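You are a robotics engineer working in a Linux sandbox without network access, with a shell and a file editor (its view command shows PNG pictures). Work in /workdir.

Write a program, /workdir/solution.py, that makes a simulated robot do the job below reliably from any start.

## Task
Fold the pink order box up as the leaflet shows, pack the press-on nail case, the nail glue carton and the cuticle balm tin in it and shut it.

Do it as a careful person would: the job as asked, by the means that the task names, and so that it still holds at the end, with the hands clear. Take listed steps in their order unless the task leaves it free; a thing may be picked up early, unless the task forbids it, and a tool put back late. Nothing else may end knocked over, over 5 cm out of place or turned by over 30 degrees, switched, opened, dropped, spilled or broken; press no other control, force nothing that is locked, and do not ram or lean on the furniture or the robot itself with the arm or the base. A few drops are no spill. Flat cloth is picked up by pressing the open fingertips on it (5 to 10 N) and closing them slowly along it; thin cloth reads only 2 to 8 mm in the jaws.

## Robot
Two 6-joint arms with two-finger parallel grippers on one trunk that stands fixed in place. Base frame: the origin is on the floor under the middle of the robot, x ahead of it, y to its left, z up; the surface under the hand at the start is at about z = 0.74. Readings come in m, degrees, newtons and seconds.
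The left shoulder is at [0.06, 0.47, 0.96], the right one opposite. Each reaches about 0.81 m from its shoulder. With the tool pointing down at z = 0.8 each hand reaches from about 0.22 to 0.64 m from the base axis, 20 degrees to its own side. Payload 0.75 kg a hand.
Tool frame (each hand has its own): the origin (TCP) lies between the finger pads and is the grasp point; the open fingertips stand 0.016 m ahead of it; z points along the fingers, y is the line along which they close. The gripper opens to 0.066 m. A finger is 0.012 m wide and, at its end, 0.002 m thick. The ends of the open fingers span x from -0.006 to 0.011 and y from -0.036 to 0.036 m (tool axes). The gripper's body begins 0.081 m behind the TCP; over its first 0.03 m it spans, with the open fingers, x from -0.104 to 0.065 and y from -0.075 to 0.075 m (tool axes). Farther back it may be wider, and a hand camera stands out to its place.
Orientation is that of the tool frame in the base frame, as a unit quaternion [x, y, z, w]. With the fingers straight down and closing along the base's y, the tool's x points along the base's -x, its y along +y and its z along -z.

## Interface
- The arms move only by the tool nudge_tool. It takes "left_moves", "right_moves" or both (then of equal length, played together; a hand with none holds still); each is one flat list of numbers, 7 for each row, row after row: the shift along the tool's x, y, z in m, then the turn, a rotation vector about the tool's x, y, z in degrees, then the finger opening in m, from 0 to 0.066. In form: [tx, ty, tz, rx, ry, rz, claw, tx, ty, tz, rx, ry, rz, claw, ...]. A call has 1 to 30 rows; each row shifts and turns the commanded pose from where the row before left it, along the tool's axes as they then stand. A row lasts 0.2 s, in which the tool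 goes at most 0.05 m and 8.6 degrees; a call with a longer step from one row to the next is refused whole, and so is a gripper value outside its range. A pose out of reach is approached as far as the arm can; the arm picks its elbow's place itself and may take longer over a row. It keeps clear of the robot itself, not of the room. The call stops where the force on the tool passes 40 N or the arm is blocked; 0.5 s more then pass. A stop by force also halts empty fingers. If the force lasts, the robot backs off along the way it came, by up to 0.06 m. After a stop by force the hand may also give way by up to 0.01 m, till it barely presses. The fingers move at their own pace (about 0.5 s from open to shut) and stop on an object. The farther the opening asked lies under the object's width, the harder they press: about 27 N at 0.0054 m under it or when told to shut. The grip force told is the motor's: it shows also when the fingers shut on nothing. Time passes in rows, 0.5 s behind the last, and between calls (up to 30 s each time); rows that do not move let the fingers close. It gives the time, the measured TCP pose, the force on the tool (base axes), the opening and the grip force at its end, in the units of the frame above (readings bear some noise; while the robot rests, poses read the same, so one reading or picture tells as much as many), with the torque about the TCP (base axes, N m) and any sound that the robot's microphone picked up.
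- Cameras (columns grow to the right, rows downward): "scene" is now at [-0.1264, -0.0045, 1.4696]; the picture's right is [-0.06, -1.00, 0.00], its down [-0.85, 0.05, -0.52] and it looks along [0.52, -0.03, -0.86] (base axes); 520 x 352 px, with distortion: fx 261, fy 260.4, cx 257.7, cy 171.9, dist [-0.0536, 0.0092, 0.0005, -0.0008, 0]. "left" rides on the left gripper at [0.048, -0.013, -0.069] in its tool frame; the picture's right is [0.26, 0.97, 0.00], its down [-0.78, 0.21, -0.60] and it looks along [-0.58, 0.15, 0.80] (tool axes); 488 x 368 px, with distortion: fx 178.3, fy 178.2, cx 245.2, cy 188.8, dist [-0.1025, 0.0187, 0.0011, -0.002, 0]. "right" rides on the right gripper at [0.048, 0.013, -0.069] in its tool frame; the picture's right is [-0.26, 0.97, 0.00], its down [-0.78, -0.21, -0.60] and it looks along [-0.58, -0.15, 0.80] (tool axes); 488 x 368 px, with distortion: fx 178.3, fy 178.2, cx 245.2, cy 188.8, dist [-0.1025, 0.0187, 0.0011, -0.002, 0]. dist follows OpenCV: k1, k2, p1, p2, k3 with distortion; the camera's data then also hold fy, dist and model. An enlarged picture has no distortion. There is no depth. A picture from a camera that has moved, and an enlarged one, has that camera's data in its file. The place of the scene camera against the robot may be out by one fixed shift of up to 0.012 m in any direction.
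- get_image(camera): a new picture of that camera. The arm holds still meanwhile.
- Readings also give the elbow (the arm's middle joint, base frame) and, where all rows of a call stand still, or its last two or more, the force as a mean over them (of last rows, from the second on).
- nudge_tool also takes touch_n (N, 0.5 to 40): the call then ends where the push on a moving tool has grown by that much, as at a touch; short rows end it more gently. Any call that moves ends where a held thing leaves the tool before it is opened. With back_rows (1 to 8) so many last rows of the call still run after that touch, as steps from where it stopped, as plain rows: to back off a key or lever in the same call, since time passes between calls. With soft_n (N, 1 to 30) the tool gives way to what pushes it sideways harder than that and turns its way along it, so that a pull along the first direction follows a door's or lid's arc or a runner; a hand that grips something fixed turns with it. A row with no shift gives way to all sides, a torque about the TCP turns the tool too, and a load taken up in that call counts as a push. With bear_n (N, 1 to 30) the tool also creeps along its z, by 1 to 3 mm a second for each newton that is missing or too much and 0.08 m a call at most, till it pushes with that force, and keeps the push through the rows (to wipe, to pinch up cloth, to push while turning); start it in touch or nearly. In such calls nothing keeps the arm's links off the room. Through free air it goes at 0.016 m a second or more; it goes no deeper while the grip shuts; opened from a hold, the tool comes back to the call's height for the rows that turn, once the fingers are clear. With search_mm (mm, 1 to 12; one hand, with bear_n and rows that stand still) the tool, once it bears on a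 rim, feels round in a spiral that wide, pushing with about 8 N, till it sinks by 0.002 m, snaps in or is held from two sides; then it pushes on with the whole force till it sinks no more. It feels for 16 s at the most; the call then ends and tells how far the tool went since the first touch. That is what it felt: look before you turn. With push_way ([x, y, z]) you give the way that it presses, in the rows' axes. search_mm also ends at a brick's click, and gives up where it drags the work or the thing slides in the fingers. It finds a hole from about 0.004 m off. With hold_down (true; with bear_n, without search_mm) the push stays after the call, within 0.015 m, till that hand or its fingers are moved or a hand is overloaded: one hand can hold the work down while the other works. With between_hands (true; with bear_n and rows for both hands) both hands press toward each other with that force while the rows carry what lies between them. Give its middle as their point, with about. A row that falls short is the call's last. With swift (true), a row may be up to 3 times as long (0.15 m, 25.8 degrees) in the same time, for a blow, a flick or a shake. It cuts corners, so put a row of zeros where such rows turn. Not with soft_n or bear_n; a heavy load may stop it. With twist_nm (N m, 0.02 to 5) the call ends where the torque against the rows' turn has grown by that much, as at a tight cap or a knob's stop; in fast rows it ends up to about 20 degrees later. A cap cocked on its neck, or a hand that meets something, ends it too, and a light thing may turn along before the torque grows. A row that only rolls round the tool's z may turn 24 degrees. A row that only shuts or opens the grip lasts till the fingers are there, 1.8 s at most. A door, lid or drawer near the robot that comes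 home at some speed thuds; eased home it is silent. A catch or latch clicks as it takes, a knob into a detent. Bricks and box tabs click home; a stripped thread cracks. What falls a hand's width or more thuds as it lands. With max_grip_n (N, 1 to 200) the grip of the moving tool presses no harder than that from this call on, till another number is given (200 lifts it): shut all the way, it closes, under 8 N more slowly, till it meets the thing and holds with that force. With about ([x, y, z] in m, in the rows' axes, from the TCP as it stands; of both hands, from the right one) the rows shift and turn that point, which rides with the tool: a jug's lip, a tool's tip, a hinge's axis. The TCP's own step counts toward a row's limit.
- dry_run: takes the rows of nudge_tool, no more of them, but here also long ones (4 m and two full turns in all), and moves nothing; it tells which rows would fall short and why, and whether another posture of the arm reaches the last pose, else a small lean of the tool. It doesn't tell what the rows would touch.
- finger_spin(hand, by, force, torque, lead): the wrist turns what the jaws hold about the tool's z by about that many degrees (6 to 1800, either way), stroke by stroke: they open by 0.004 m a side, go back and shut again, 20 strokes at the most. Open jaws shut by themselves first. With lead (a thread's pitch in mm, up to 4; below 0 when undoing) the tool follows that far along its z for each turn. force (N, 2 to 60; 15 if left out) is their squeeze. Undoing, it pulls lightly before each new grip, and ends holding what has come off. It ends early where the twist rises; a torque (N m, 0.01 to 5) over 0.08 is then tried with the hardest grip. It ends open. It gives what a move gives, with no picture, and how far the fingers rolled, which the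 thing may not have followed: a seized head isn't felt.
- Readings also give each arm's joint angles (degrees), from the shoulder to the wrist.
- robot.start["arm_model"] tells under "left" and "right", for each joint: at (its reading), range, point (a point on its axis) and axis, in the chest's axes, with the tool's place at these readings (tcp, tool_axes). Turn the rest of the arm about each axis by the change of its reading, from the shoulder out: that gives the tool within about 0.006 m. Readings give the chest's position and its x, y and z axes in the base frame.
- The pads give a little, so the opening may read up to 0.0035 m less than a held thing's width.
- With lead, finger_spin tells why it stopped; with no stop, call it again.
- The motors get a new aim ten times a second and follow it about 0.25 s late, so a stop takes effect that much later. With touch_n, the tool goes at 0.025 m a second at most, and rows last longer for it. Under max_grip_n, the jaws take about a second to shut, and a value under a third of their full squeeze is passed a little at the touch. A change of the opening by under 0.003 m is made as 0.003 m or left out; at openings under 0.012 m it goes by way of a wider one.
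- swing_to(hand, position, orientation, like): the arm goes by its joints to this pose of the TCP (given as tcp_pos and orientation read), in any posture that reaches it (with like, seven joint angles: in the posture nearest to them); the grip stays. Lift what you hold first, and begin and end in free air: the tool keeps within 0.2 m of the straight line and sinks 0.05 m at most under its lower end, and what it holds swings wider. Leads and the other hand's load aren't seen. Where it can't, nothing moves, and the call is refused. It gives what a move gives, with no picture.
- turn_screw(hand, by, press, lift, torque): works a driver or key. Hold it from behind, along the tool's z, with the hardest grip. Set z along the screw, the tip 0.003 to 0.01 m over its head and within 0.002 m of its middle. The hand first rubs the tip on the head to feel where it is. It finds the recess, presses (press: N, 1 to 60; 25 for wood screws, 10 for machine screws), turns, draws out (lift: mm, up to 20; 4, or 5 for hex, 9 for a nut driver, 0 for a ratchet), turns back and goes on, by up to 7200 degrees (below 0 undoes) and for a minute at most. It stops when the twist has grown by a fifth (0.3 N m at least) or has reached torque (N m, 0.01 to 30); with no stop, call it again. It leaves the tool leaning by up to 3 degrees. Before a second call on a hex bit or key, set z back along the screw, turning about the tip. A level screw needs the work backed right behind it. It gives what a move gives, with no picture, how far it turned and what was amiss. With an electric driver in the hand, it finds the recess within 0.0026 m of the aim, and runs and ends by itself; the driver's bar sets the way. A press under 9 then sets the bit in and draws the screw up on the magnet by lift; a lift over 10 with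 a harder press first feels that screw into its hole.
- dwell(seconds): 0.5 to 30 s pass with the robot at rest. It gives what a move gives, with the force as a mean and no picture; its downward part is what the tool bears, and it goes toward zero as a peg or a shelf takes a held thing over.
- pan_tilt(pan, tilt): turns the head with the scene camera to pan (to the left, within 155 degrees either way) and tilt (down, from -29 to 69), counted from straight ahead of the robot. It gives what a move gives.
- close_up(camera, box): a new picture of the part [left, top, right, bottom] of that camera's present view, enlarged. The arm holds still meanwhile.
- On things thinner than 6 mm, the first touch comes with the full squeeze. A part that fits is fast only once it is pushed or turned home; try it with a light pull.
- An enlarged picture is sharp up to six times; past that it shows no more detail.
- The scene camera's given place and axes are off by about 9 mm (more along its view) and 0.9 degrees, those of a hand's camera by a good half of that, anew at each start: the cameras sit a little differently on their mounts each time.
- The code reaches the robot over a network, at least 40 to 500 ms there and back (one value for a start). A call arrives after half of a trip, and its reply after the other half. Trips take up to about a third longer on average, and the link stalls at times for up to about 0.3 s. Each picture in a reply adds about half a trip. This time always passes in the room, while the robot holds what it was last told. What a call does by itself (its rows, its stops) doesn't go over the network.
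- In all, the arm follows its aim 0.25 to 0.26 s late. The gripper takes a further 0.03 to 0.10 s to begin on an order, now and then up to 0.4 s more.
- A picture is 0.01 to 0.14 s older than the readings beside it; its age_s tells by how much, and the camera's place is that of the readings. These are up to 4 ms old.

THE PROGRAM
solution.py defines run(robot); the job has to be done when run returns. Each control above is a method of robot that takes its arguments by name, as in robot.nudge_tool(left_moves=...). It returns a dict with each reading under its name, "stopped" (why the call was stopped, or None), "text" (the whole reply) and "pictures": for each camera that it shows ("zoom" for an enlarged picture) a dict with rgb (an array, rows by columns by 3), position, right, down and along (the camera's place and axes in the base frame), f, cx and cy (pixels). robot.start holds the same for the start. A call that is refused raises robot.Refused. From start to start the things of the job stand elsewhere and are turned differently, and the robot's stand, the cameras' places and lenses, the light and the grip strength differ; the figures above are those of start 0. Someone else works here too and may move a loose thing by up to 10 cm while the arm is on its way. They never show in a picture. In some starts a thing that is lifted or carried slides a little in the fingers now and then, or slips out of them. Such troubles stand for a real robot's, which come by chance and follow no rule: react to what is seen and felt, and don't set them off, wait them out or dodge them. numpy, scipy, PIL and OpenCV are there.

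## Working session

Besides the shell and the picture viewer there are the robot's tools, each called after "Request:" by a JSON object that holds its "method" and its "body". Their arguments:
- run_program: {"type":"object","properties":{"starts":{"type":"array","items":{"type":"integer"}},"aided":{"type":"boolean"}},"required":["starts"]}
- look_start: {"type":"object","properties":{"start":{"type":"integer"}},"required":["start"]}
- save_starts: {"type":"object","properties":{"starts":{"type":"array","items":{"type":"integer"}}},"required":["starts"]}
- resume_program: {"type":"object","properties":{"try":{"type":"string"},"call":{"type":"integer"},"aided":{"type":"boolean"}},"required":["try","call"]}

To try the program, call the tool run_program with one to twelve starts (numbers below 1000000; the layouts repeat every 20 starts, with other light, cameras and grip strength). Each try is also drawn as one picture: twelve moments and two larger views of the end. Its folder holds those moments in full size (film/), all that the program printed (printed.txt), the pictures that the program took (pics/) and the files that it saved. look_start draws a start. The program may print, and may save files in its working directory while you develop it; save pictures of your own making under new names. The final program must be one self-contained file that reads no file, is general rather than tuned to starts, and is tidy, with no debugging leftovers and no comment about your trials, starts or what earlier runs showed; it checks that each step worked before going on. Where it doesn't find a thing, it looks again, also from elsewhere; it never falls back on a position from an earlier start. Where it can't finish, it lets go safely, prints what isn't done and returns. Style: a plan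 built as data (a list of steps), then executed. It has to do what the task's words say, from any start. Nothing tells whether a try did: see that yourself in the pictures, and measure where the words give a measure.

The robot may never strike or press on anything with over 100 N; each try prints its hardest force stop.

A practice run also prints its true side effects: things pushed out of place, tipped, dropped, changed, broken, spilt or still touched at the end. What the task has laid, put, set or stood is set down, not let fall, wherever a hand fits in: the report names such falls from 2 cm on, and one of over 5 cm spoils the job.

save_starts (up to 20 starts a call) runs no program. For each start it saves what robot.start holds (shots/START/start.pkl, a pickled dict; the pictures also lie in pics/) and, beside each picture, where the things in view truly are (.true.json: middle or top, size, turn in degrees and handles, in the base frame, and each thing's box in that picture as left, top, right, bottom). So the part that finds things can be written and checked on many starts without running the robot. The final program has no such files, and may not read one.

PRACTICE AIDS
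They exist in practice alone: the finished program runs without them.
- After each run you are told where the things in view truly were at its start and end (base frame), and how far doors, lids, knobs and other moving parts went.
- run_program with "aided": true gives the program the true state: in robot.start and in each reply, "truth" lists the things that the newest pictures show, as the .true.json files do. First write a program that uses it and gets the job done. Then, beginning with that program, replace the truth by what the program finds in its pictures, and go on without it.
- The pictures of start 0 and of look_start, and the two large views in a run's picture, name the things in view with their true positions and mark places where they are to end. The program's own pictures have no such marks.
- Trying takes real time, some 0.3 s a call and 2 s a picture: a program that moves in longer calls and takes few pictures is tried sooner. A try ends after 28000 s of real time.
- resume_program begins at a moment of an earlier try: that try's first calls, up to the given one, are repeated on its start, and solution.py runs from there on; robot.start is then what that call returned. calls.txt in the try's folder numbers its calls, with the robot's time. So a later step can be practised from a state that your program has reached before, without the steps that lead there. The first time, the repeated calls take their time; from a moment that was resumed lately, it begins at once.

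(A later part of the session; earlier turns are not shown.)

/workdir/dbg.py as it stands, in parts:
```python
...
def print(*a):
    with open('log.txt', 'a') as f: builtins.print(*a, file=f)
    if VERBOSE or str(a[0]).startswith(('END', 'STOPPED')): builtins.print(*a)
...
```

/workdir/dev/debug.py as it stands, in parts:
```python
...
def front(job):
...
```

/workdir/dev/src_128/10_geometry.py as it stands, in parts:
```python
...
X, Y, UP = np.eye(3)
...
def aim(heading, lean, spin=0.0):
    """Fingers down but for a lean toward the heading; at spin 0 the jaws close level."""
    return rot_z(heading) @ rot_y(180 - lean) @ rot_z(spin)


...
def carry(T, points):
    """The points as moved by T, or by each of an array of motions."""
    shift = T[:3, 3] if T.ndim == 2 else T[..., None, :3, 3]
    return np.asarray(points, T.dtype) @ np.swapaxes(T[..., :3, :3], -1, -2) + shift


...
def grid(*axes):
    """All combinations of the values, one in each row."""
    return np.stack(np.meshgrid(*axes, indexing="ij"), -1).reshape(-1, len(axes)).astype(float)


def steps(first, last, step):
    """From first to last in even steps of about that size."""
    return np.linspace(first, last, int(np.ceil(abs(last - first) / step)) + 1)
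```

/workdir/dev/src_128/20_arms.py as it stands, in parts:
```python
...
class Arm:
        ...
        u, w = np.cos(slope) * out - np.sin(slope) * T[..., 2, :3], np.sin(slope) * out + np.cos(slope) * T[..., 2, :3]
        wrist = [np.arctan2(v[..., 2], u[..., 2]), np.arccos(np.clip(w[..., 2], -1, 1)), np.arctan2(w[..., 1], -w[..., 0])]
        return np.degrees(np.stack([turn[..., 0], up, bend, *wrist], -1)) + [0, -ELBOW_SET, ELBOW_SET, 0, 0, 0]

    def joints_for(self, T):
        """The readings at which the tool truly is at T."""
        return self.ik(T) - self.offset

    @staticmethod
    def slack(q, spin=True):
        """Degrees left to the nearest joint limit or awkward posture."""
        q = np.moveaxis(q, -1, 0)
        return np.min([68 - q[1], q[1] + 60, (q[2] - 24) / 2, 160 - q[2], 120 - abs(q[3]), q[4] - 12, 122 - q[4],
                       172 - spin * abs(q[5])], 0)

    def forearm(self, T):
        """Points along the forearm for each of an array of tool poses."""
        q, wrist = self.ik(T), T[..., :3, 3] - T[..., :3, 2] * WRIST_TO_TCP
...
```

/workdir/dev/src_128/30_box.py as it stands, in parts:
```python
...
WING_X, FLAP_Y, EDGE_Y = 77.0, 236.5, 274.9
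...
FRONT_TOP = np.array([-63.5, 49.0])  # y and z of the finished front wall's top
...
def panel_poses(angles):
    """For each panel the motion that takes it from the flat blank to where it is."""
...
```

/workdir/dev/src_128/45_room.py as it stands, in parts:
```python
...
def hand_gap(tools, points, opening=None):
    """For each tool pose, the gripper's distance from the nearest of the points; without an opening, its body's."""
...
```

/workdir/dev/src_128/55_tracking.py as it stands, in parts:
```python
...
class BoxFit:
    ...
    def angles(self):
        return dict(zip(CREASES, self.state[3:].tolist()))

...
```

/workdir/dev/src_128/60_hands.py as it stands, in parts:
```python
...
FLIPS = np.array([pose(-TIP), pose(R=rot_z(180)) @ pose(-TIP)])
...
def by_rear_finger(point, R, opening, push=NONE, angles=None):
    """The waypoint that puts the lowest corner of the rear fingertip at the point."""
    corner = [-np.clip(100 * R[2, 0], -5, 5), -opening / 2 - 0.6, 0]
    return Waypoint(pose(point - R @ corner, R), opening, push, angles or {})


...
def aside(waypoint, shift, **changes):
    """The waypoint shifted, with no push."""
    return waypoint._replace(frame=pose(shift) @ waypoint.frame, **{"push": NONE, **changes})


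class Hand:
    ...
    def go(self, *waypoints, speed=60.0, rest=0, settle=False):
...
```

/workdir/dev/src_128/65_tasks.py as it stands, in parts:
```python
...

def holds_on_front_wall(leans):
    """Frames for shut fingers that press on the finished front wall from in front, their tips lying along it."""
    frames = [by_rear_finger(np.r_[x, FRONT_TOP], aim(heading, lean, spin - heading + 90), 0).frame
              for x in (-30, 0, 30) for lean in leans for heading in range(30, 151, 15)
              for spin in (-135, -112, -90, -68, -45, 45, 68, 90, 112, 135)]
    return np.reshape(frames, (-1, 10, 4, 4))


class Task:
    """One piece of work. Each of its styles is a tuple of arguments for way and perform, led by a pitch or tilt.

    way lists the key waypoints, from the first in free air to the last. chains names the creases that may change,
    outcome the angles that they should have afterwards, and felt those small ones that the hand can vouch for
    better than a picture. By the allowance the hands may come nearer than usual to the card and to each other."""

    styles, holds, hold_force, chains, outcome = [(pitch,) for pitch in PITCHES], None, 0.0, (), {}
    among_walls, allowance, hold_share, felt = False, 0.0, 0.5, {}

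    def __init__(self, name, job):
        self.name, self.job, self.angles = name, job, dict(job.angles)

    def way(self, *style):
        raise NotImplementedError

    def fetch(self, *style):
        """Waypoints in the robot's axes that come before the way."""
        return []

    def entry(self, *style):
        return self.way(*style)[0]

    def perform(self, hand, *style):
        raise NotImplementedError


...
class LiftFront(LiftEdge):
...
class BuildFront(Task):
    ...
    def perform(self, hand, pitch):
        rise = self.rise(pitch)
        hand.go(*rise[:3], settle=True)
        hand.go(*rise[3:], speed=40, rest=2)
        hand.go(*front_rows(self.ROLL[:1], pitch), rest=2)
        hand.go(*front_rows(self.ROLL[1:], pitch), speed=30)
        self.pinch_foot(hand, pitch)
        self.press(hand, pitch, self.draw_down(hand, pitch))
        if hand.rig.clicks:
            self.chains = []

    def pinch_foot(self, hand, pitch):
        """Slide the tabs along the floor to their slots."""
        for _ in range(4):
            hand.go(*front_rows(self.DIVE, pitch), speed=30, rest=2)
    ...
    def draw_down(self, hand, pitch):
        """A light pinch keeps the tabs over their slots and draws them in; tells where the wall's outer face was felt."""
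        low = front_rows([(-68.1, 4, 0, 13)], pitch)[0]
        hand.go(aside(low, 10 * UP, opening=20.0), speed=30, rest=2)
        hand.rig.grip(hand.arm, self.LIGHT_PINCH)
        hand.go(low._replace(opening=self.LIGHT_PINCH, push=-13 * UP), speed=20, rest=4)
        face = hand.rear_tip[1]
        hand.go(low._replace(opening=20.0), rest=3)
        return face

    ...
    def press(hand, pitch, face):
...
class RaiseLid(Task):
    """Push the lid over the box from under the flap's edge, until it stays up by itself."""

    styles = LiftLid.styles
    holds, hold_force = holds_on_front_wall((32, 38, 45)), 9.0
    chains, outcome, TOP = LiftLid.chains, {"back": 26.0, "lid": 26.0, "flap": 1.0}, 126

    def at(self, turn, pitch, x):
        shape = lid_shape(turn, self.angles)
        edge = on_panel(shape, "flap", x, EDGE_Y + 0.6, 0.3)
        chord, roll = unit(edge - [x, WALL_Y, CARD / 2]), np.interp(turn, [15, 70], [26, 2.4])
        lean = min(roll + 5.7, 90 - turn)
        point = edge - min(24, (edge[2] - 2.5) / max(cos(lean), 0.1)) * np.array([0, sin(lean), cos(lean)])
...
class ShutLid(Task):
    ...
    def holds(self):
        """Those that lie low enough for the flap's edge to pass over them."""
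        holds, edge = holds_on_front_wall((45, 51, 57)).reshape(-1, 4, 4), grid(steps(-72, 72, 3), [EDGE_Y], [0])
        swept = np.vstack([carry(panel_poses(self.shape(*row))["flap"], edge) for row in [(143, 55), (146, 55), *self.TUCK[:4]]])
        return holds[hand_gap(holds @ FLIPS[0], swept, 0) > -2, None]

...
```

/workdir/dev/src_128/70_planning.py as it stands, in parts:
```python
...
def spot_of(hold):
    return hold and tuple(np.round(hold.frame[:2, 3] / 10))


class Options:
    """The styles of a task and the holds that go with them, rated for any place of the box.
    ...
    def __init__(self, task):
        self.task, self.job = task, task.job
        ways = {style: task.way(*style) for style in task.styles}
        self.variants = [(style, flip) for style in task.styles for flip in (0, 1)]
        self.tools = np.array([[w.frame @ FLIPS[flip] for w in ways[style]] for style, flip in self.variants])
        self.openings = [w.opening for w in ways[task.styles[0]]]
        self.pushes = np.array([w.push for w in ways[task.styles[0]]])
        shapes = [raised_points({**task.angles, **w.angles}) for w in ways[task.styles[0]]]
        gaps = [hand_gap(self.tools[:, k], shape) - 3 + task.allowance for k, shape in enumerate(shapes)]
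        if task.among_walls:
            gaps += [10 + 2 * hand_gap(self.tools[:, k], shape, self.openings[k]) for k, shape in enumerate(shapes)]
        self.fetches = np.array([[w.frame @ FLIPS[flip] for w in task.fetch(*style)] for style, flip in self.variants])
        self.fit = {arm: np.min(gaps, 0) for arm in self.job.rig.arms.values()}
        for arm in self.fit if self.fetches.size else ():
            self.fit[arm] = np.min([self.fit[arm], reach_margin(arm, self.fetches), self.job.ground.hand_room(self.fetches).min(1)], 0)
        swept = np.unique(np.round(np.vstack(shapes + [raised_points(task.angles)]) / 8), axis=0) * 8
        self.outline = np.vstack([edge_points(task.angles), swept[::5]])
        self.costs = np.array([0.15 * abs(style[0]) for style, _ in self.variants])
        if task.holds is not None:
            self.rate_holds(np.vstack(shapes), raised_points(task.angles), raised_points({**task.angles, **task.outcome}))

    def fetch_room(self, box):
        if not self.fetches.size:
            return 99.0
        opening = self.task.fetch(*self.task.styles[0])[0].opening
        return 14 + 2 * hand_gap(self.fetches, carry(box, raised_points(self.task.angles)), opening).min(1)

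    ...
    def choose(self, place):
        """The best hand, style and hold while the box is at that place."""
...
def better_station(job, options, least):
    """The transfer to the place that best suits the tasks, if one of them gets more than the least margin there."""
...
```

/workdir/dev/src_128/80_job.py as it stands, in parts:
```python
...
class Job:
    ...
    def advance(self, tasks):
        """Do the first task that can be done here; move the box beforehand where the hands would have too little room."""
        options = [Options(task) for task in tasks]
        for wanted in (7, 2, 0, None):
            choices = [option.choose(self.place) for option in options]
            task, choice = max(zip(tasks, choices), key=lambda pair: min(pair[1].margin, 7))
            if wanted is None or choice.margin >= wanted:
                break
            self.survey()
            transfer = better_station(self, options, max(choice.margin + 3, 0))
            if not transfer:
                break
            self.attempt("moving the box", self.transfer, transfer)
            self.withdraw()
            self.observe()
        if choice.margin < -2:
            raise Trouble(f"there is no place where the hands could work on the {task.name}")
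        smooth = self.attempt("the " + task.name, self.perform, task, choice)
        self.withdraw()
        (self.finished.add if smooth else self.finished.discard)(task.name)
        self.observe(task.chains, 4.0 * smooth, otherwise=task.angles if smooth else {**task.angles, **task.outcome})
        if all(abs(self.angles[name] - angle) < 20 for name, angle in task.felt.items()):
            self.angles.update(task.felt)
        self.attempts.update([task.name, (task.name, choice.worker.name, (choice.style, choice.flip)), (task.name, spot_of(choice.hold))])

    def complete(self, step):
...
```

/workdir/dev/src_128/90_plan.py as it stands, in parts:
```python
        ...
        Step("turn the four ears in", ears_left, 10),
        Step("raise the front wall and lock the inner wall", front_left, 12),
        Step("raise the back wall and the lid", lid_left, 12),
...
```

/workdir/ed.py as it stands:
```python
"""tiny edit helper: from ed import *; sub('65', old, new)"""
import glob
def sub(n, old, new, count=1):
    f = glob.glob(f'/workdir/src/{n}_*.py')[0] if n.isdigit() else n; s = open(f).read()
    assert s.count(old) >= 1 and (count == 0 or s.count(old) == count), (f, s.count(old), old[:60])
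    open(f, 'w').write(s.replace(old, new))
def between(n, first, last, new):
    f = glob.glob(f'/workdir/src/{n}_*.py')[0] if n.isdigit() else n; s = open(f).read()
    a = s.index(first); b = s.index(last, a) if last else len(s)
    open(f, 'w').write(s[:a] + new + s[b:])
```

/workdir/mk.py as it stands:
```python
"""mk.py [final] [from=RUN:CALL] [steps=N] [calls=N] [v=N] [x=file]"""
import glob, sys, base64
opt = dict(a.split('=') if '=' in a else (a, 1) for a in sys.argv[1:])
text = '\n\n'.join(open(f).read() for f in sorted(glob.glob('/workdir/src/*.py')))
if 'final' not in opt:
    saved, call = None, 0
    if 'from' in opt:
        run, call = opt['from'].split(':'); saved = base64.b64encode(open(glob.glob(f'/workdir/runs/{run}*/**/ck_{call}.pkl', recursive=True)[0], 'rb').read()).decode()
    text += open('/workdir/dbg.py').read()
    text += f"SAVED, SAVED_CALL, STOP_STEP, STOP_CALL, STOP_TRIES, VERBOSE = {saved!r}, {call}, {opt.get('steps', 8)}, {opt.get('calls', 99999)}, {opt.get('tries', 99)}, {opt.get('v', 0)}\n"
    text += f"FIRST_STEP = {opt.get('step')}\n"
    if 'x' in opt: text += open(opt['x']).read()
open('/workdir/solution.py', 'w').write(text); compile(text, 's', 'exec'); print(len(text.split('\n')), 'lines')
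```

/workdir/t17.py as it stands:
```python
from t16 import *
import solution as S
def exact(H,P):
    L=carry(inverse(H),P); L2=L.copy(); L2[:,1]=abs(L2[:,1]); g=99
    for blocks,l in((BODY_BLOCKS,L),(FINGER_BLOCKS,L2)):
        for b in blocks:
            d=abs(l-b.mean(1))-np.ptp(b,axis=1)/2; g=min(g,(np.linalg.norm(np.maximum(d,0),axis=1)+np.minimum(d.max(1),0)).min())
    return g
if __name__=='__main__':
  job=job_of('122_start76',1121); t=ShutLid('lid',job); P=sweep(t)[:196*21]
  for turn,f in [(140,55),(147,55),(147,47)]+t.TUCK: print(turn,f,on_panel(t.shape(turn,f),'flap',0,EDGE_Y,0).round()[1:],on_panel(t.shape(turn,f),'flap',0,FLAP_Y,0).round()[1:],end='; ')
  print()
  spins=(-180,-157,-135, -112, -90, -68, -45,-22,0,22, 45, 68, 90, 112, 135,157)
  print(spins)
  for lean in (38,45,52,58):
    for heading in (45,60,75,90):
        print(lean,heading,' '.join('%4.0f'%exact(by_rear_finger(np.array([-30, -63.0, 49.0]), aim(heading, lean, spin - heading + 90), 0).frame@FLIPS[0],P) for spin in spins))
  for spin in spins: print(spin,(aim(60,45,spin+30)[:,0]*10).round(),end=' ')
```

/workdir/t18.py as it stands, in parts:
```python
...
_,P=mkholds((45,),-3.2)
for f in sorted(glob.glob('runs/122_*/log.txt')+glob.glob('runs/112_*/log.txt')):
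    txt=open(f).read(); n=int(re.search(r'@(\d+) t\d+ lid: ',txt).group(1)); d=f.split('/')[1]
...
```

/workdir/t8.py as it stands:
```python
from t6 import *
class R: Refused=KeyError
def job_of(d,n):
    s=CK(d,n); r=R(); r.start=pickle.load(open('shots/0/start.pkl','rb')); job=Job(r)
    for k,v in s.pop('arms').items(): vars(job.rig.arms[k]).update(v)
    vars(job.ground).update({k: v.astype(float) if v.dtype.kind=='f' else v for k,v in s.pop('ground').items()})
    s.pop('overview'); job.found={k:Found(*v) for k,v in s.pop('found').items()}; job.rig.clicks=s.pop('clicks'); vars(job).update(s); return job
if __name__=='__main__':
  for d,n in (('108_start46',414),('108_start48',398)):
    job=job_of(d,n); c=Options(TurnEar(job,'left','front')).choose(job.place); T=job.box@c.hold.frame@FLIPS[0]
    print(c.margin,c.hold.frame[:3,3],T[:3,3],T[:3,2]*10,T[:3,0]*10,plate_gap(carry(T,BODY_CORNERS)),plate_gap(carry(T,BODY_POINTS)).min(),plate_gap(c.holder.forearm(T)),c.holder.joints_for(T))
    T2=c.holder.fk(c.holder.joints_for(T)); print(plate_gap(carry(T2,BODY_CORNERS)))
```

View /workdir/v/m.png

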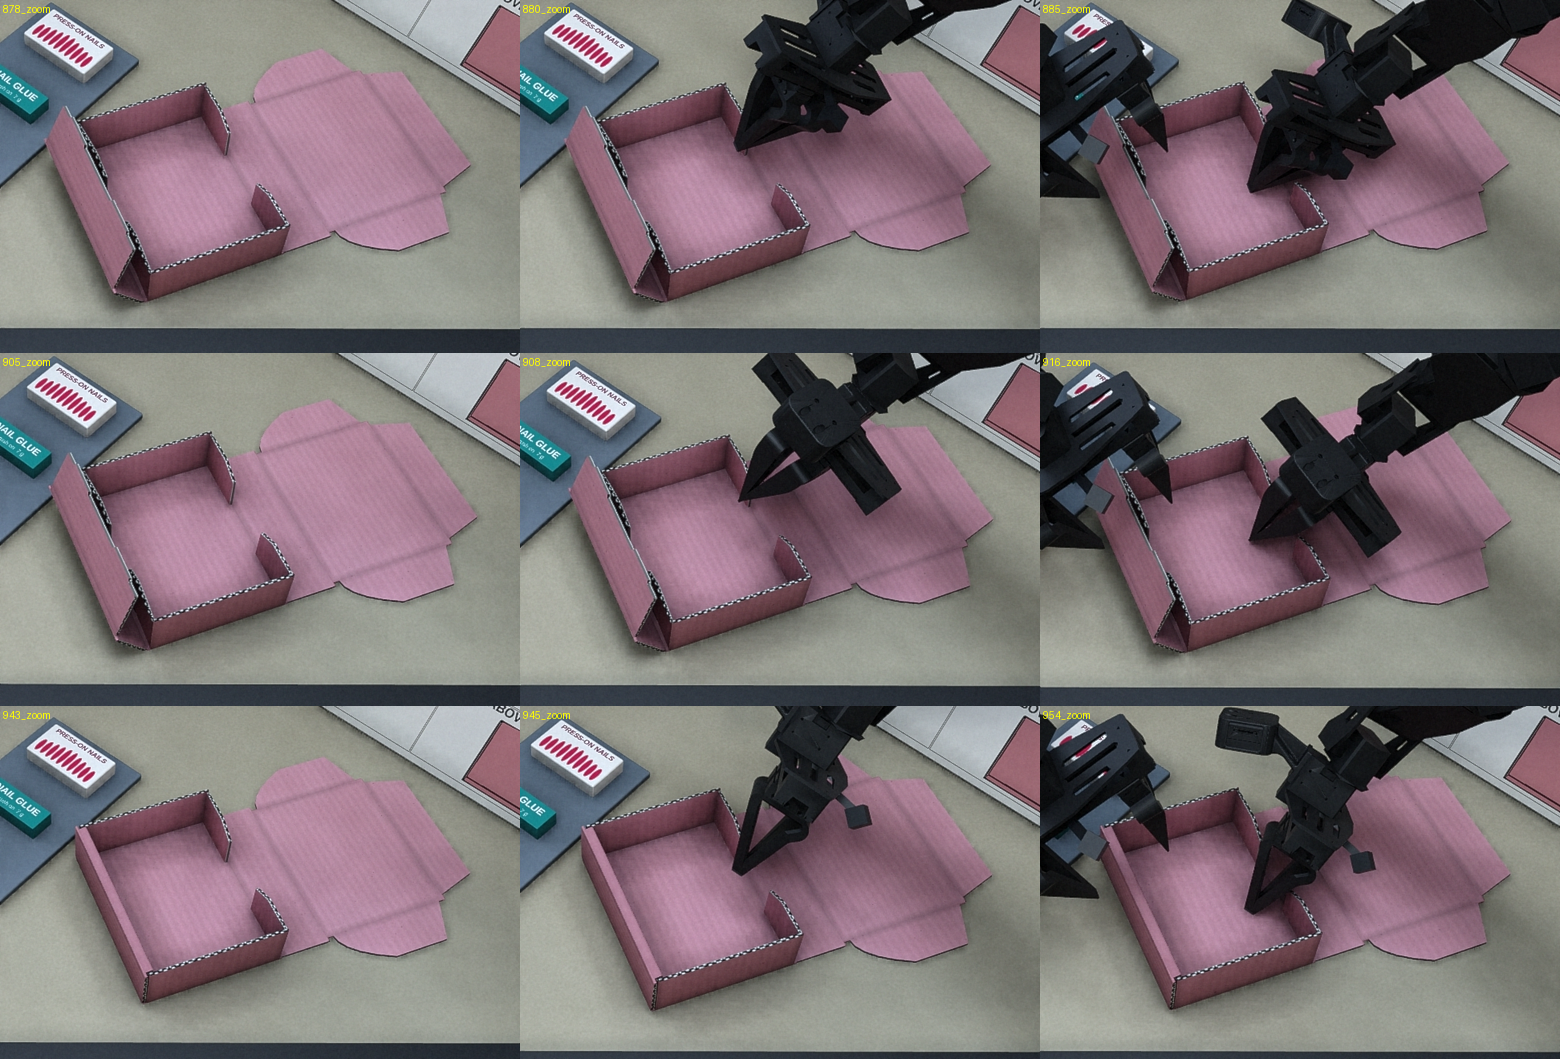

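```bash
cd /workdir && cat > e.py <<'EOF'
from ed import *
between('65', 'def holds_on_front_wall', 'class Task:', '''def holds_on_front_wall(leans, spins):
    """Frames for shut fingers that press on the finished front wall from in front."""
    frames = [by_rear_finger(np.r_[x, FRONT_TOP], aim(heading, lean, spin - heading + 90), 0).frame
              for x in (-30, 0, 30) for lean in leans for heading in range(30, 151, 15) for spin in spins]
    return np.reshape(frames, (-1, len(spins), 4, 4))


''')
sub('65', 'holds_on_front_wall((32, 38, 45)), 9.0', 'holds_on_front_wall((32, 38, 45), (-135, -112, -90, -68, -45, 45, 68, 90, 112, 135)), 9.0')
between('65', '''        """Those that lie low enough''', '''    @staticmethod
    def shape(turn, flap):''', '''        """Those that lie low enough for the flap's edge to pass, with their tips across the wall's creases, where they cannot catch."""
        holds = holds_on_front_wall((45, 51, 57), np.arange(0, 360, 22.5)).reshape(-1, 4, 4)
        edge = grid(steps(-72, 72, 3), [EDGE_Y], [0])
        swept = np.vstack([carry(panel_poses(self.shape(*row))["flap"], edge) for row in [(143, 55), (146, 55), *self.TUCK[:4]]])
        return holds[(hand_gap(holds @ FLIPS[0], swept, 0) > -2) & (np.abs(holds[:, 0, 1]) > 0.8), None]

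''')
sub('65', '''        self.press(hand, pitch, self.draw_down(hand, pitch))
        if hand.rig.clicks:
            self.chains = []
''', '''        try:
            self.press(hand, pitch, self.draw_down(hand, pitch))
        finally:
            if hand.rig.clicks:
                self.chains = []
                self.job.angles.update(self.outcome)
''')
sub('65', '''        hand.go(low._replace(opening=20.0), rest=3)
''', '''        hand.go(low._replace(opening=self.LIGHT_PINCH), aside(low, 4 * UP, opening=20.0), rest=3)
''')
sub('70', '''        self.fit = {arm: np.min(gaps, 0) for arm in self.job.rig.arms.values()}
''', '''        self.fit = {arm: np.min([*gaps, self.credit(arm)], 0) for arm in self.job.rig.arms.values()}
''')
sub('70', '''    def fetch_room(self, box):''', '''    def credit(self, arm):
        """A bound on the margins of styles that have failed, so that others are sought, if need be with the box elsewhere."""
        return np.interp([self.job.attempts[self.task.name, arm.name, style[0]] for style, _ in self.variants], [0, 1, 2, 4], [99, 10, 6, 1])

    def fetch_room(self, box):''')
sub('80', '''        self.attempts.update([task.name, (task.name, choice.worker.name, (choice.style, choice.flip)), (task.name, spot_of(choice.hold))])
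''', '''        self.attempts.update([task.name, (task.name, spot_of(choice.hold))])
        self.attempts.update((task.name, choice.worker.name, manner) for manner in (choice.style[0], (choice.style, choice.flip)))
''')
sub('90', 'front_left, 12', 'front_left, 18')
EOF
python3 e.py && python3 mk.py final && sed -i "s#sorted(glob.glob('runs/122_\*/log.txt')+#sorted(glob.glob('runs/128_*/log.txt')+glob.glob('runs/122_*/log.txt')+#" t18.py && python3 t18.py && cat > t20.py <<'EOF'
from t8 import *
job=job_of('128_start82',508); job.attempts['front edge','left',-24]=2
o=Options(LiftFront('front edge',job)); c=o.choose(job.place); print(c.margin,c.worker.name,c.style)
tr=better_station(job,[o],c.margin+3); c=o.choose(tr.route[-1]); print(job.place,tr.route[-1],c.margin,c.worker.name,c.style)
EOF
python3 t20.py
cat > fin.py <<'EOF'
"""fin.py RUN: last view in which all three articles show, and last view of each try"""
import sys,glob,numpy as np
from PIL import Image, ImageDraw
ims=[]
def packed(f):
    a=np.asarray(Image.open(f).convert('RGB')).astype(float)[30:-30,60:-60]; r,g,b=np.moveaxis(a,2,0); m=np.maximum(a.mean(2),35)
    return (((g+b)/2-r)/m>0.6).sum()>500 and ((.3*r+.7*g-b)/m>0.8).sum()>500
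for d in sorted(glob.glob(f'/workdir/runs/{sys.argv[1]}*')):
    fs=sorted(glob.glob(d+'/pics/*zoom.png'),key=lambda f:int(f.split('/')[-1].split('_')[0]))
    pair=Image.new('RGB',(390,528))
    for j,f in enumerate((next((f for f in fs[::-1] if packed(f)),fs[-2]),fs[-1])): pair.paste(Image.open(f).convert('RGB').resize((390,264)),(0,264*j))
    ImageDraw.Draw(pair).text((3,3),d.split('/')[-1],fill=(255,255,0)); ims.append(pair)
cols=min(len(ims),5) if len(ims)!=6 else 3; out=Image.new('RGB',(390*cols,528*((len(ims)+cols-1)//cols)))
for i,m in enumerate(ims): out.paste(m,(390*(i%cols),528*(i//cols)))
out.save('/workdir/v/m.png')
EOF
python3 fin.py 128
```

```text
2350 lines
112_start70 [ 368. -134. -199.] m13.2 r(16, -25)0 [ 32. -60.  52.] head 120 lean 51 gap -0 1s
112_start71 [ 390. -120. -158.] m16.6 r(-16, 25)0 [-31. -60.  53.] head 60 lean 57 gap 2 0s
112_start72 [ 358.  -97. -193.] m6.0 r(8, -25)0 [ 28. -61.  53.] head 105 lean 51 gap -1 1s
    -> (array([ 326.,  -97., -173.]), 'm16.6 r(-8, 25)1 [-31. -60.  53.] head 60 lean 57 gap 2') 14s
112_start73 [ 349.  -94. -188.] m9.9 r(-8, 25)1 [-31. -60.  52.] head 60 lean 51 gap -0 0s
122_start74 [ 325. -101. -154.] m12.6 r(-16, 25)0 [-31. -60.  53.] head 60 lean 57 gap 2 1s
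122_start75 [ 321. -138. -154.] m9.5 r(-8, 25)0 [-31. -60.  53.] head 60 lean 57 gap 2 1s
122_start76 [ 334.  -97. -152.] m9.5 r(-8, 25)0 [-31. -60.  53.] head 60 lean 57 gap 2 1s
122_start77 [ 352. -135. -161.] m16.6 r(-16, 25)0 [-31. -60.  53.] head 60 lean 57 gap 2 1s
122_start78 [ 321. -154. -143.] m7.5 r(-16, 25)0 [-31. -60.  52.] head 60 lean 51 gap -0 0s
122_start79 [ 316.  -25. -184.] m18.1 r(-16, 25)1 [-31. -60.  52.] head 60 lean 51 gap -0 0s
128_start80 [ 326. -142. -155.] m11.0 r(-16, 25)0 [-31. -60.  53.] head 60 lean 57 gap 2 0s
128_start81 [ 347.  -92. -172.] m13.7 r(-16, 25)1 [-31. -60.  52.] head 60 lean 51 gap -0 1s
128_start82 [ 332.  -93. -158.] m16.6 r(-16, 25)0 [-31. -60.  53.] head 60 lean 57 gap 2 1s
128_start83 [ 334.  -78. -175.] m16.6 r(-8, 25)1 [-31. -60.  53.] head 60 lean 57 gap 2 1s
128_start84 [ 356. -105. -169.] m13.7 r(-16, 25)1 [-31. -60.  52.] head 60 lean 51 gap -0 1s
128_start85 [ 321. -108. -151.] m9.5 r(-8, 25)0 [-31. -60.  53.] head 60 lean 57 gap 2 1s
6.0 left (-24,)
[ 320.1  -72.2 -145.9] [ 336.1  -72.2 -149.9] 22.0 left (-16,)
```

View /workdir/v/m.png

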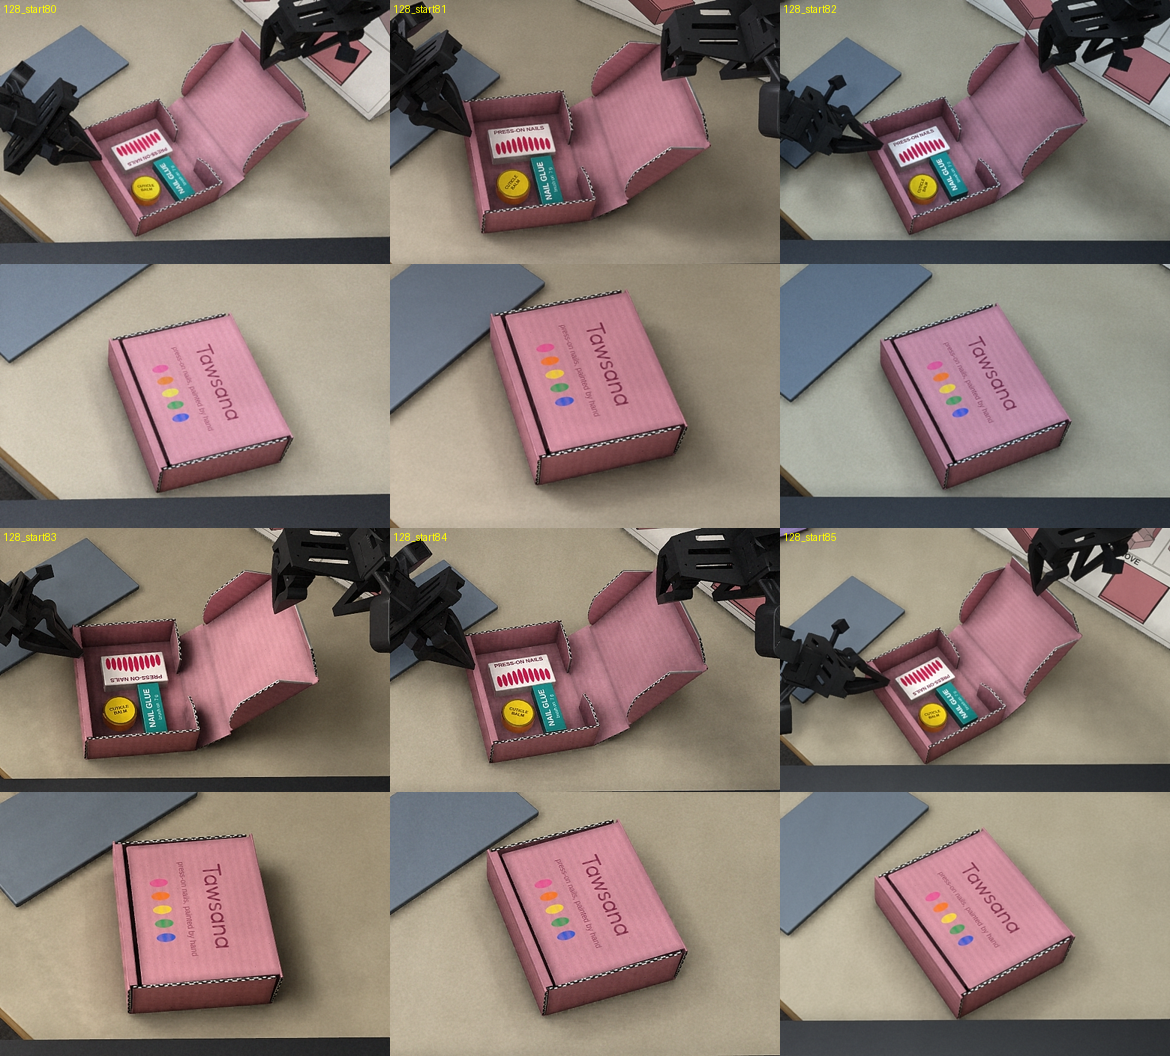

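```bash
cd /workdir && grep -h "lifted off" runs/128_*/log.txt | awk '{print $NF}' | sort | uniq -c | tr '\n' ' '; python3 -c "
from ed import *
sub('80','outlines) < 3.5:','outlines) < 2:')" && cp -r src dev/src_130 && python3 mk.py tries=10
```

```text
      8 0.0       3 0.1       1 0.4       1 0.5       1 4.9       1 5.4       1 5.8       1 6.4       1 6.5       2 6.6 2514 lines
```

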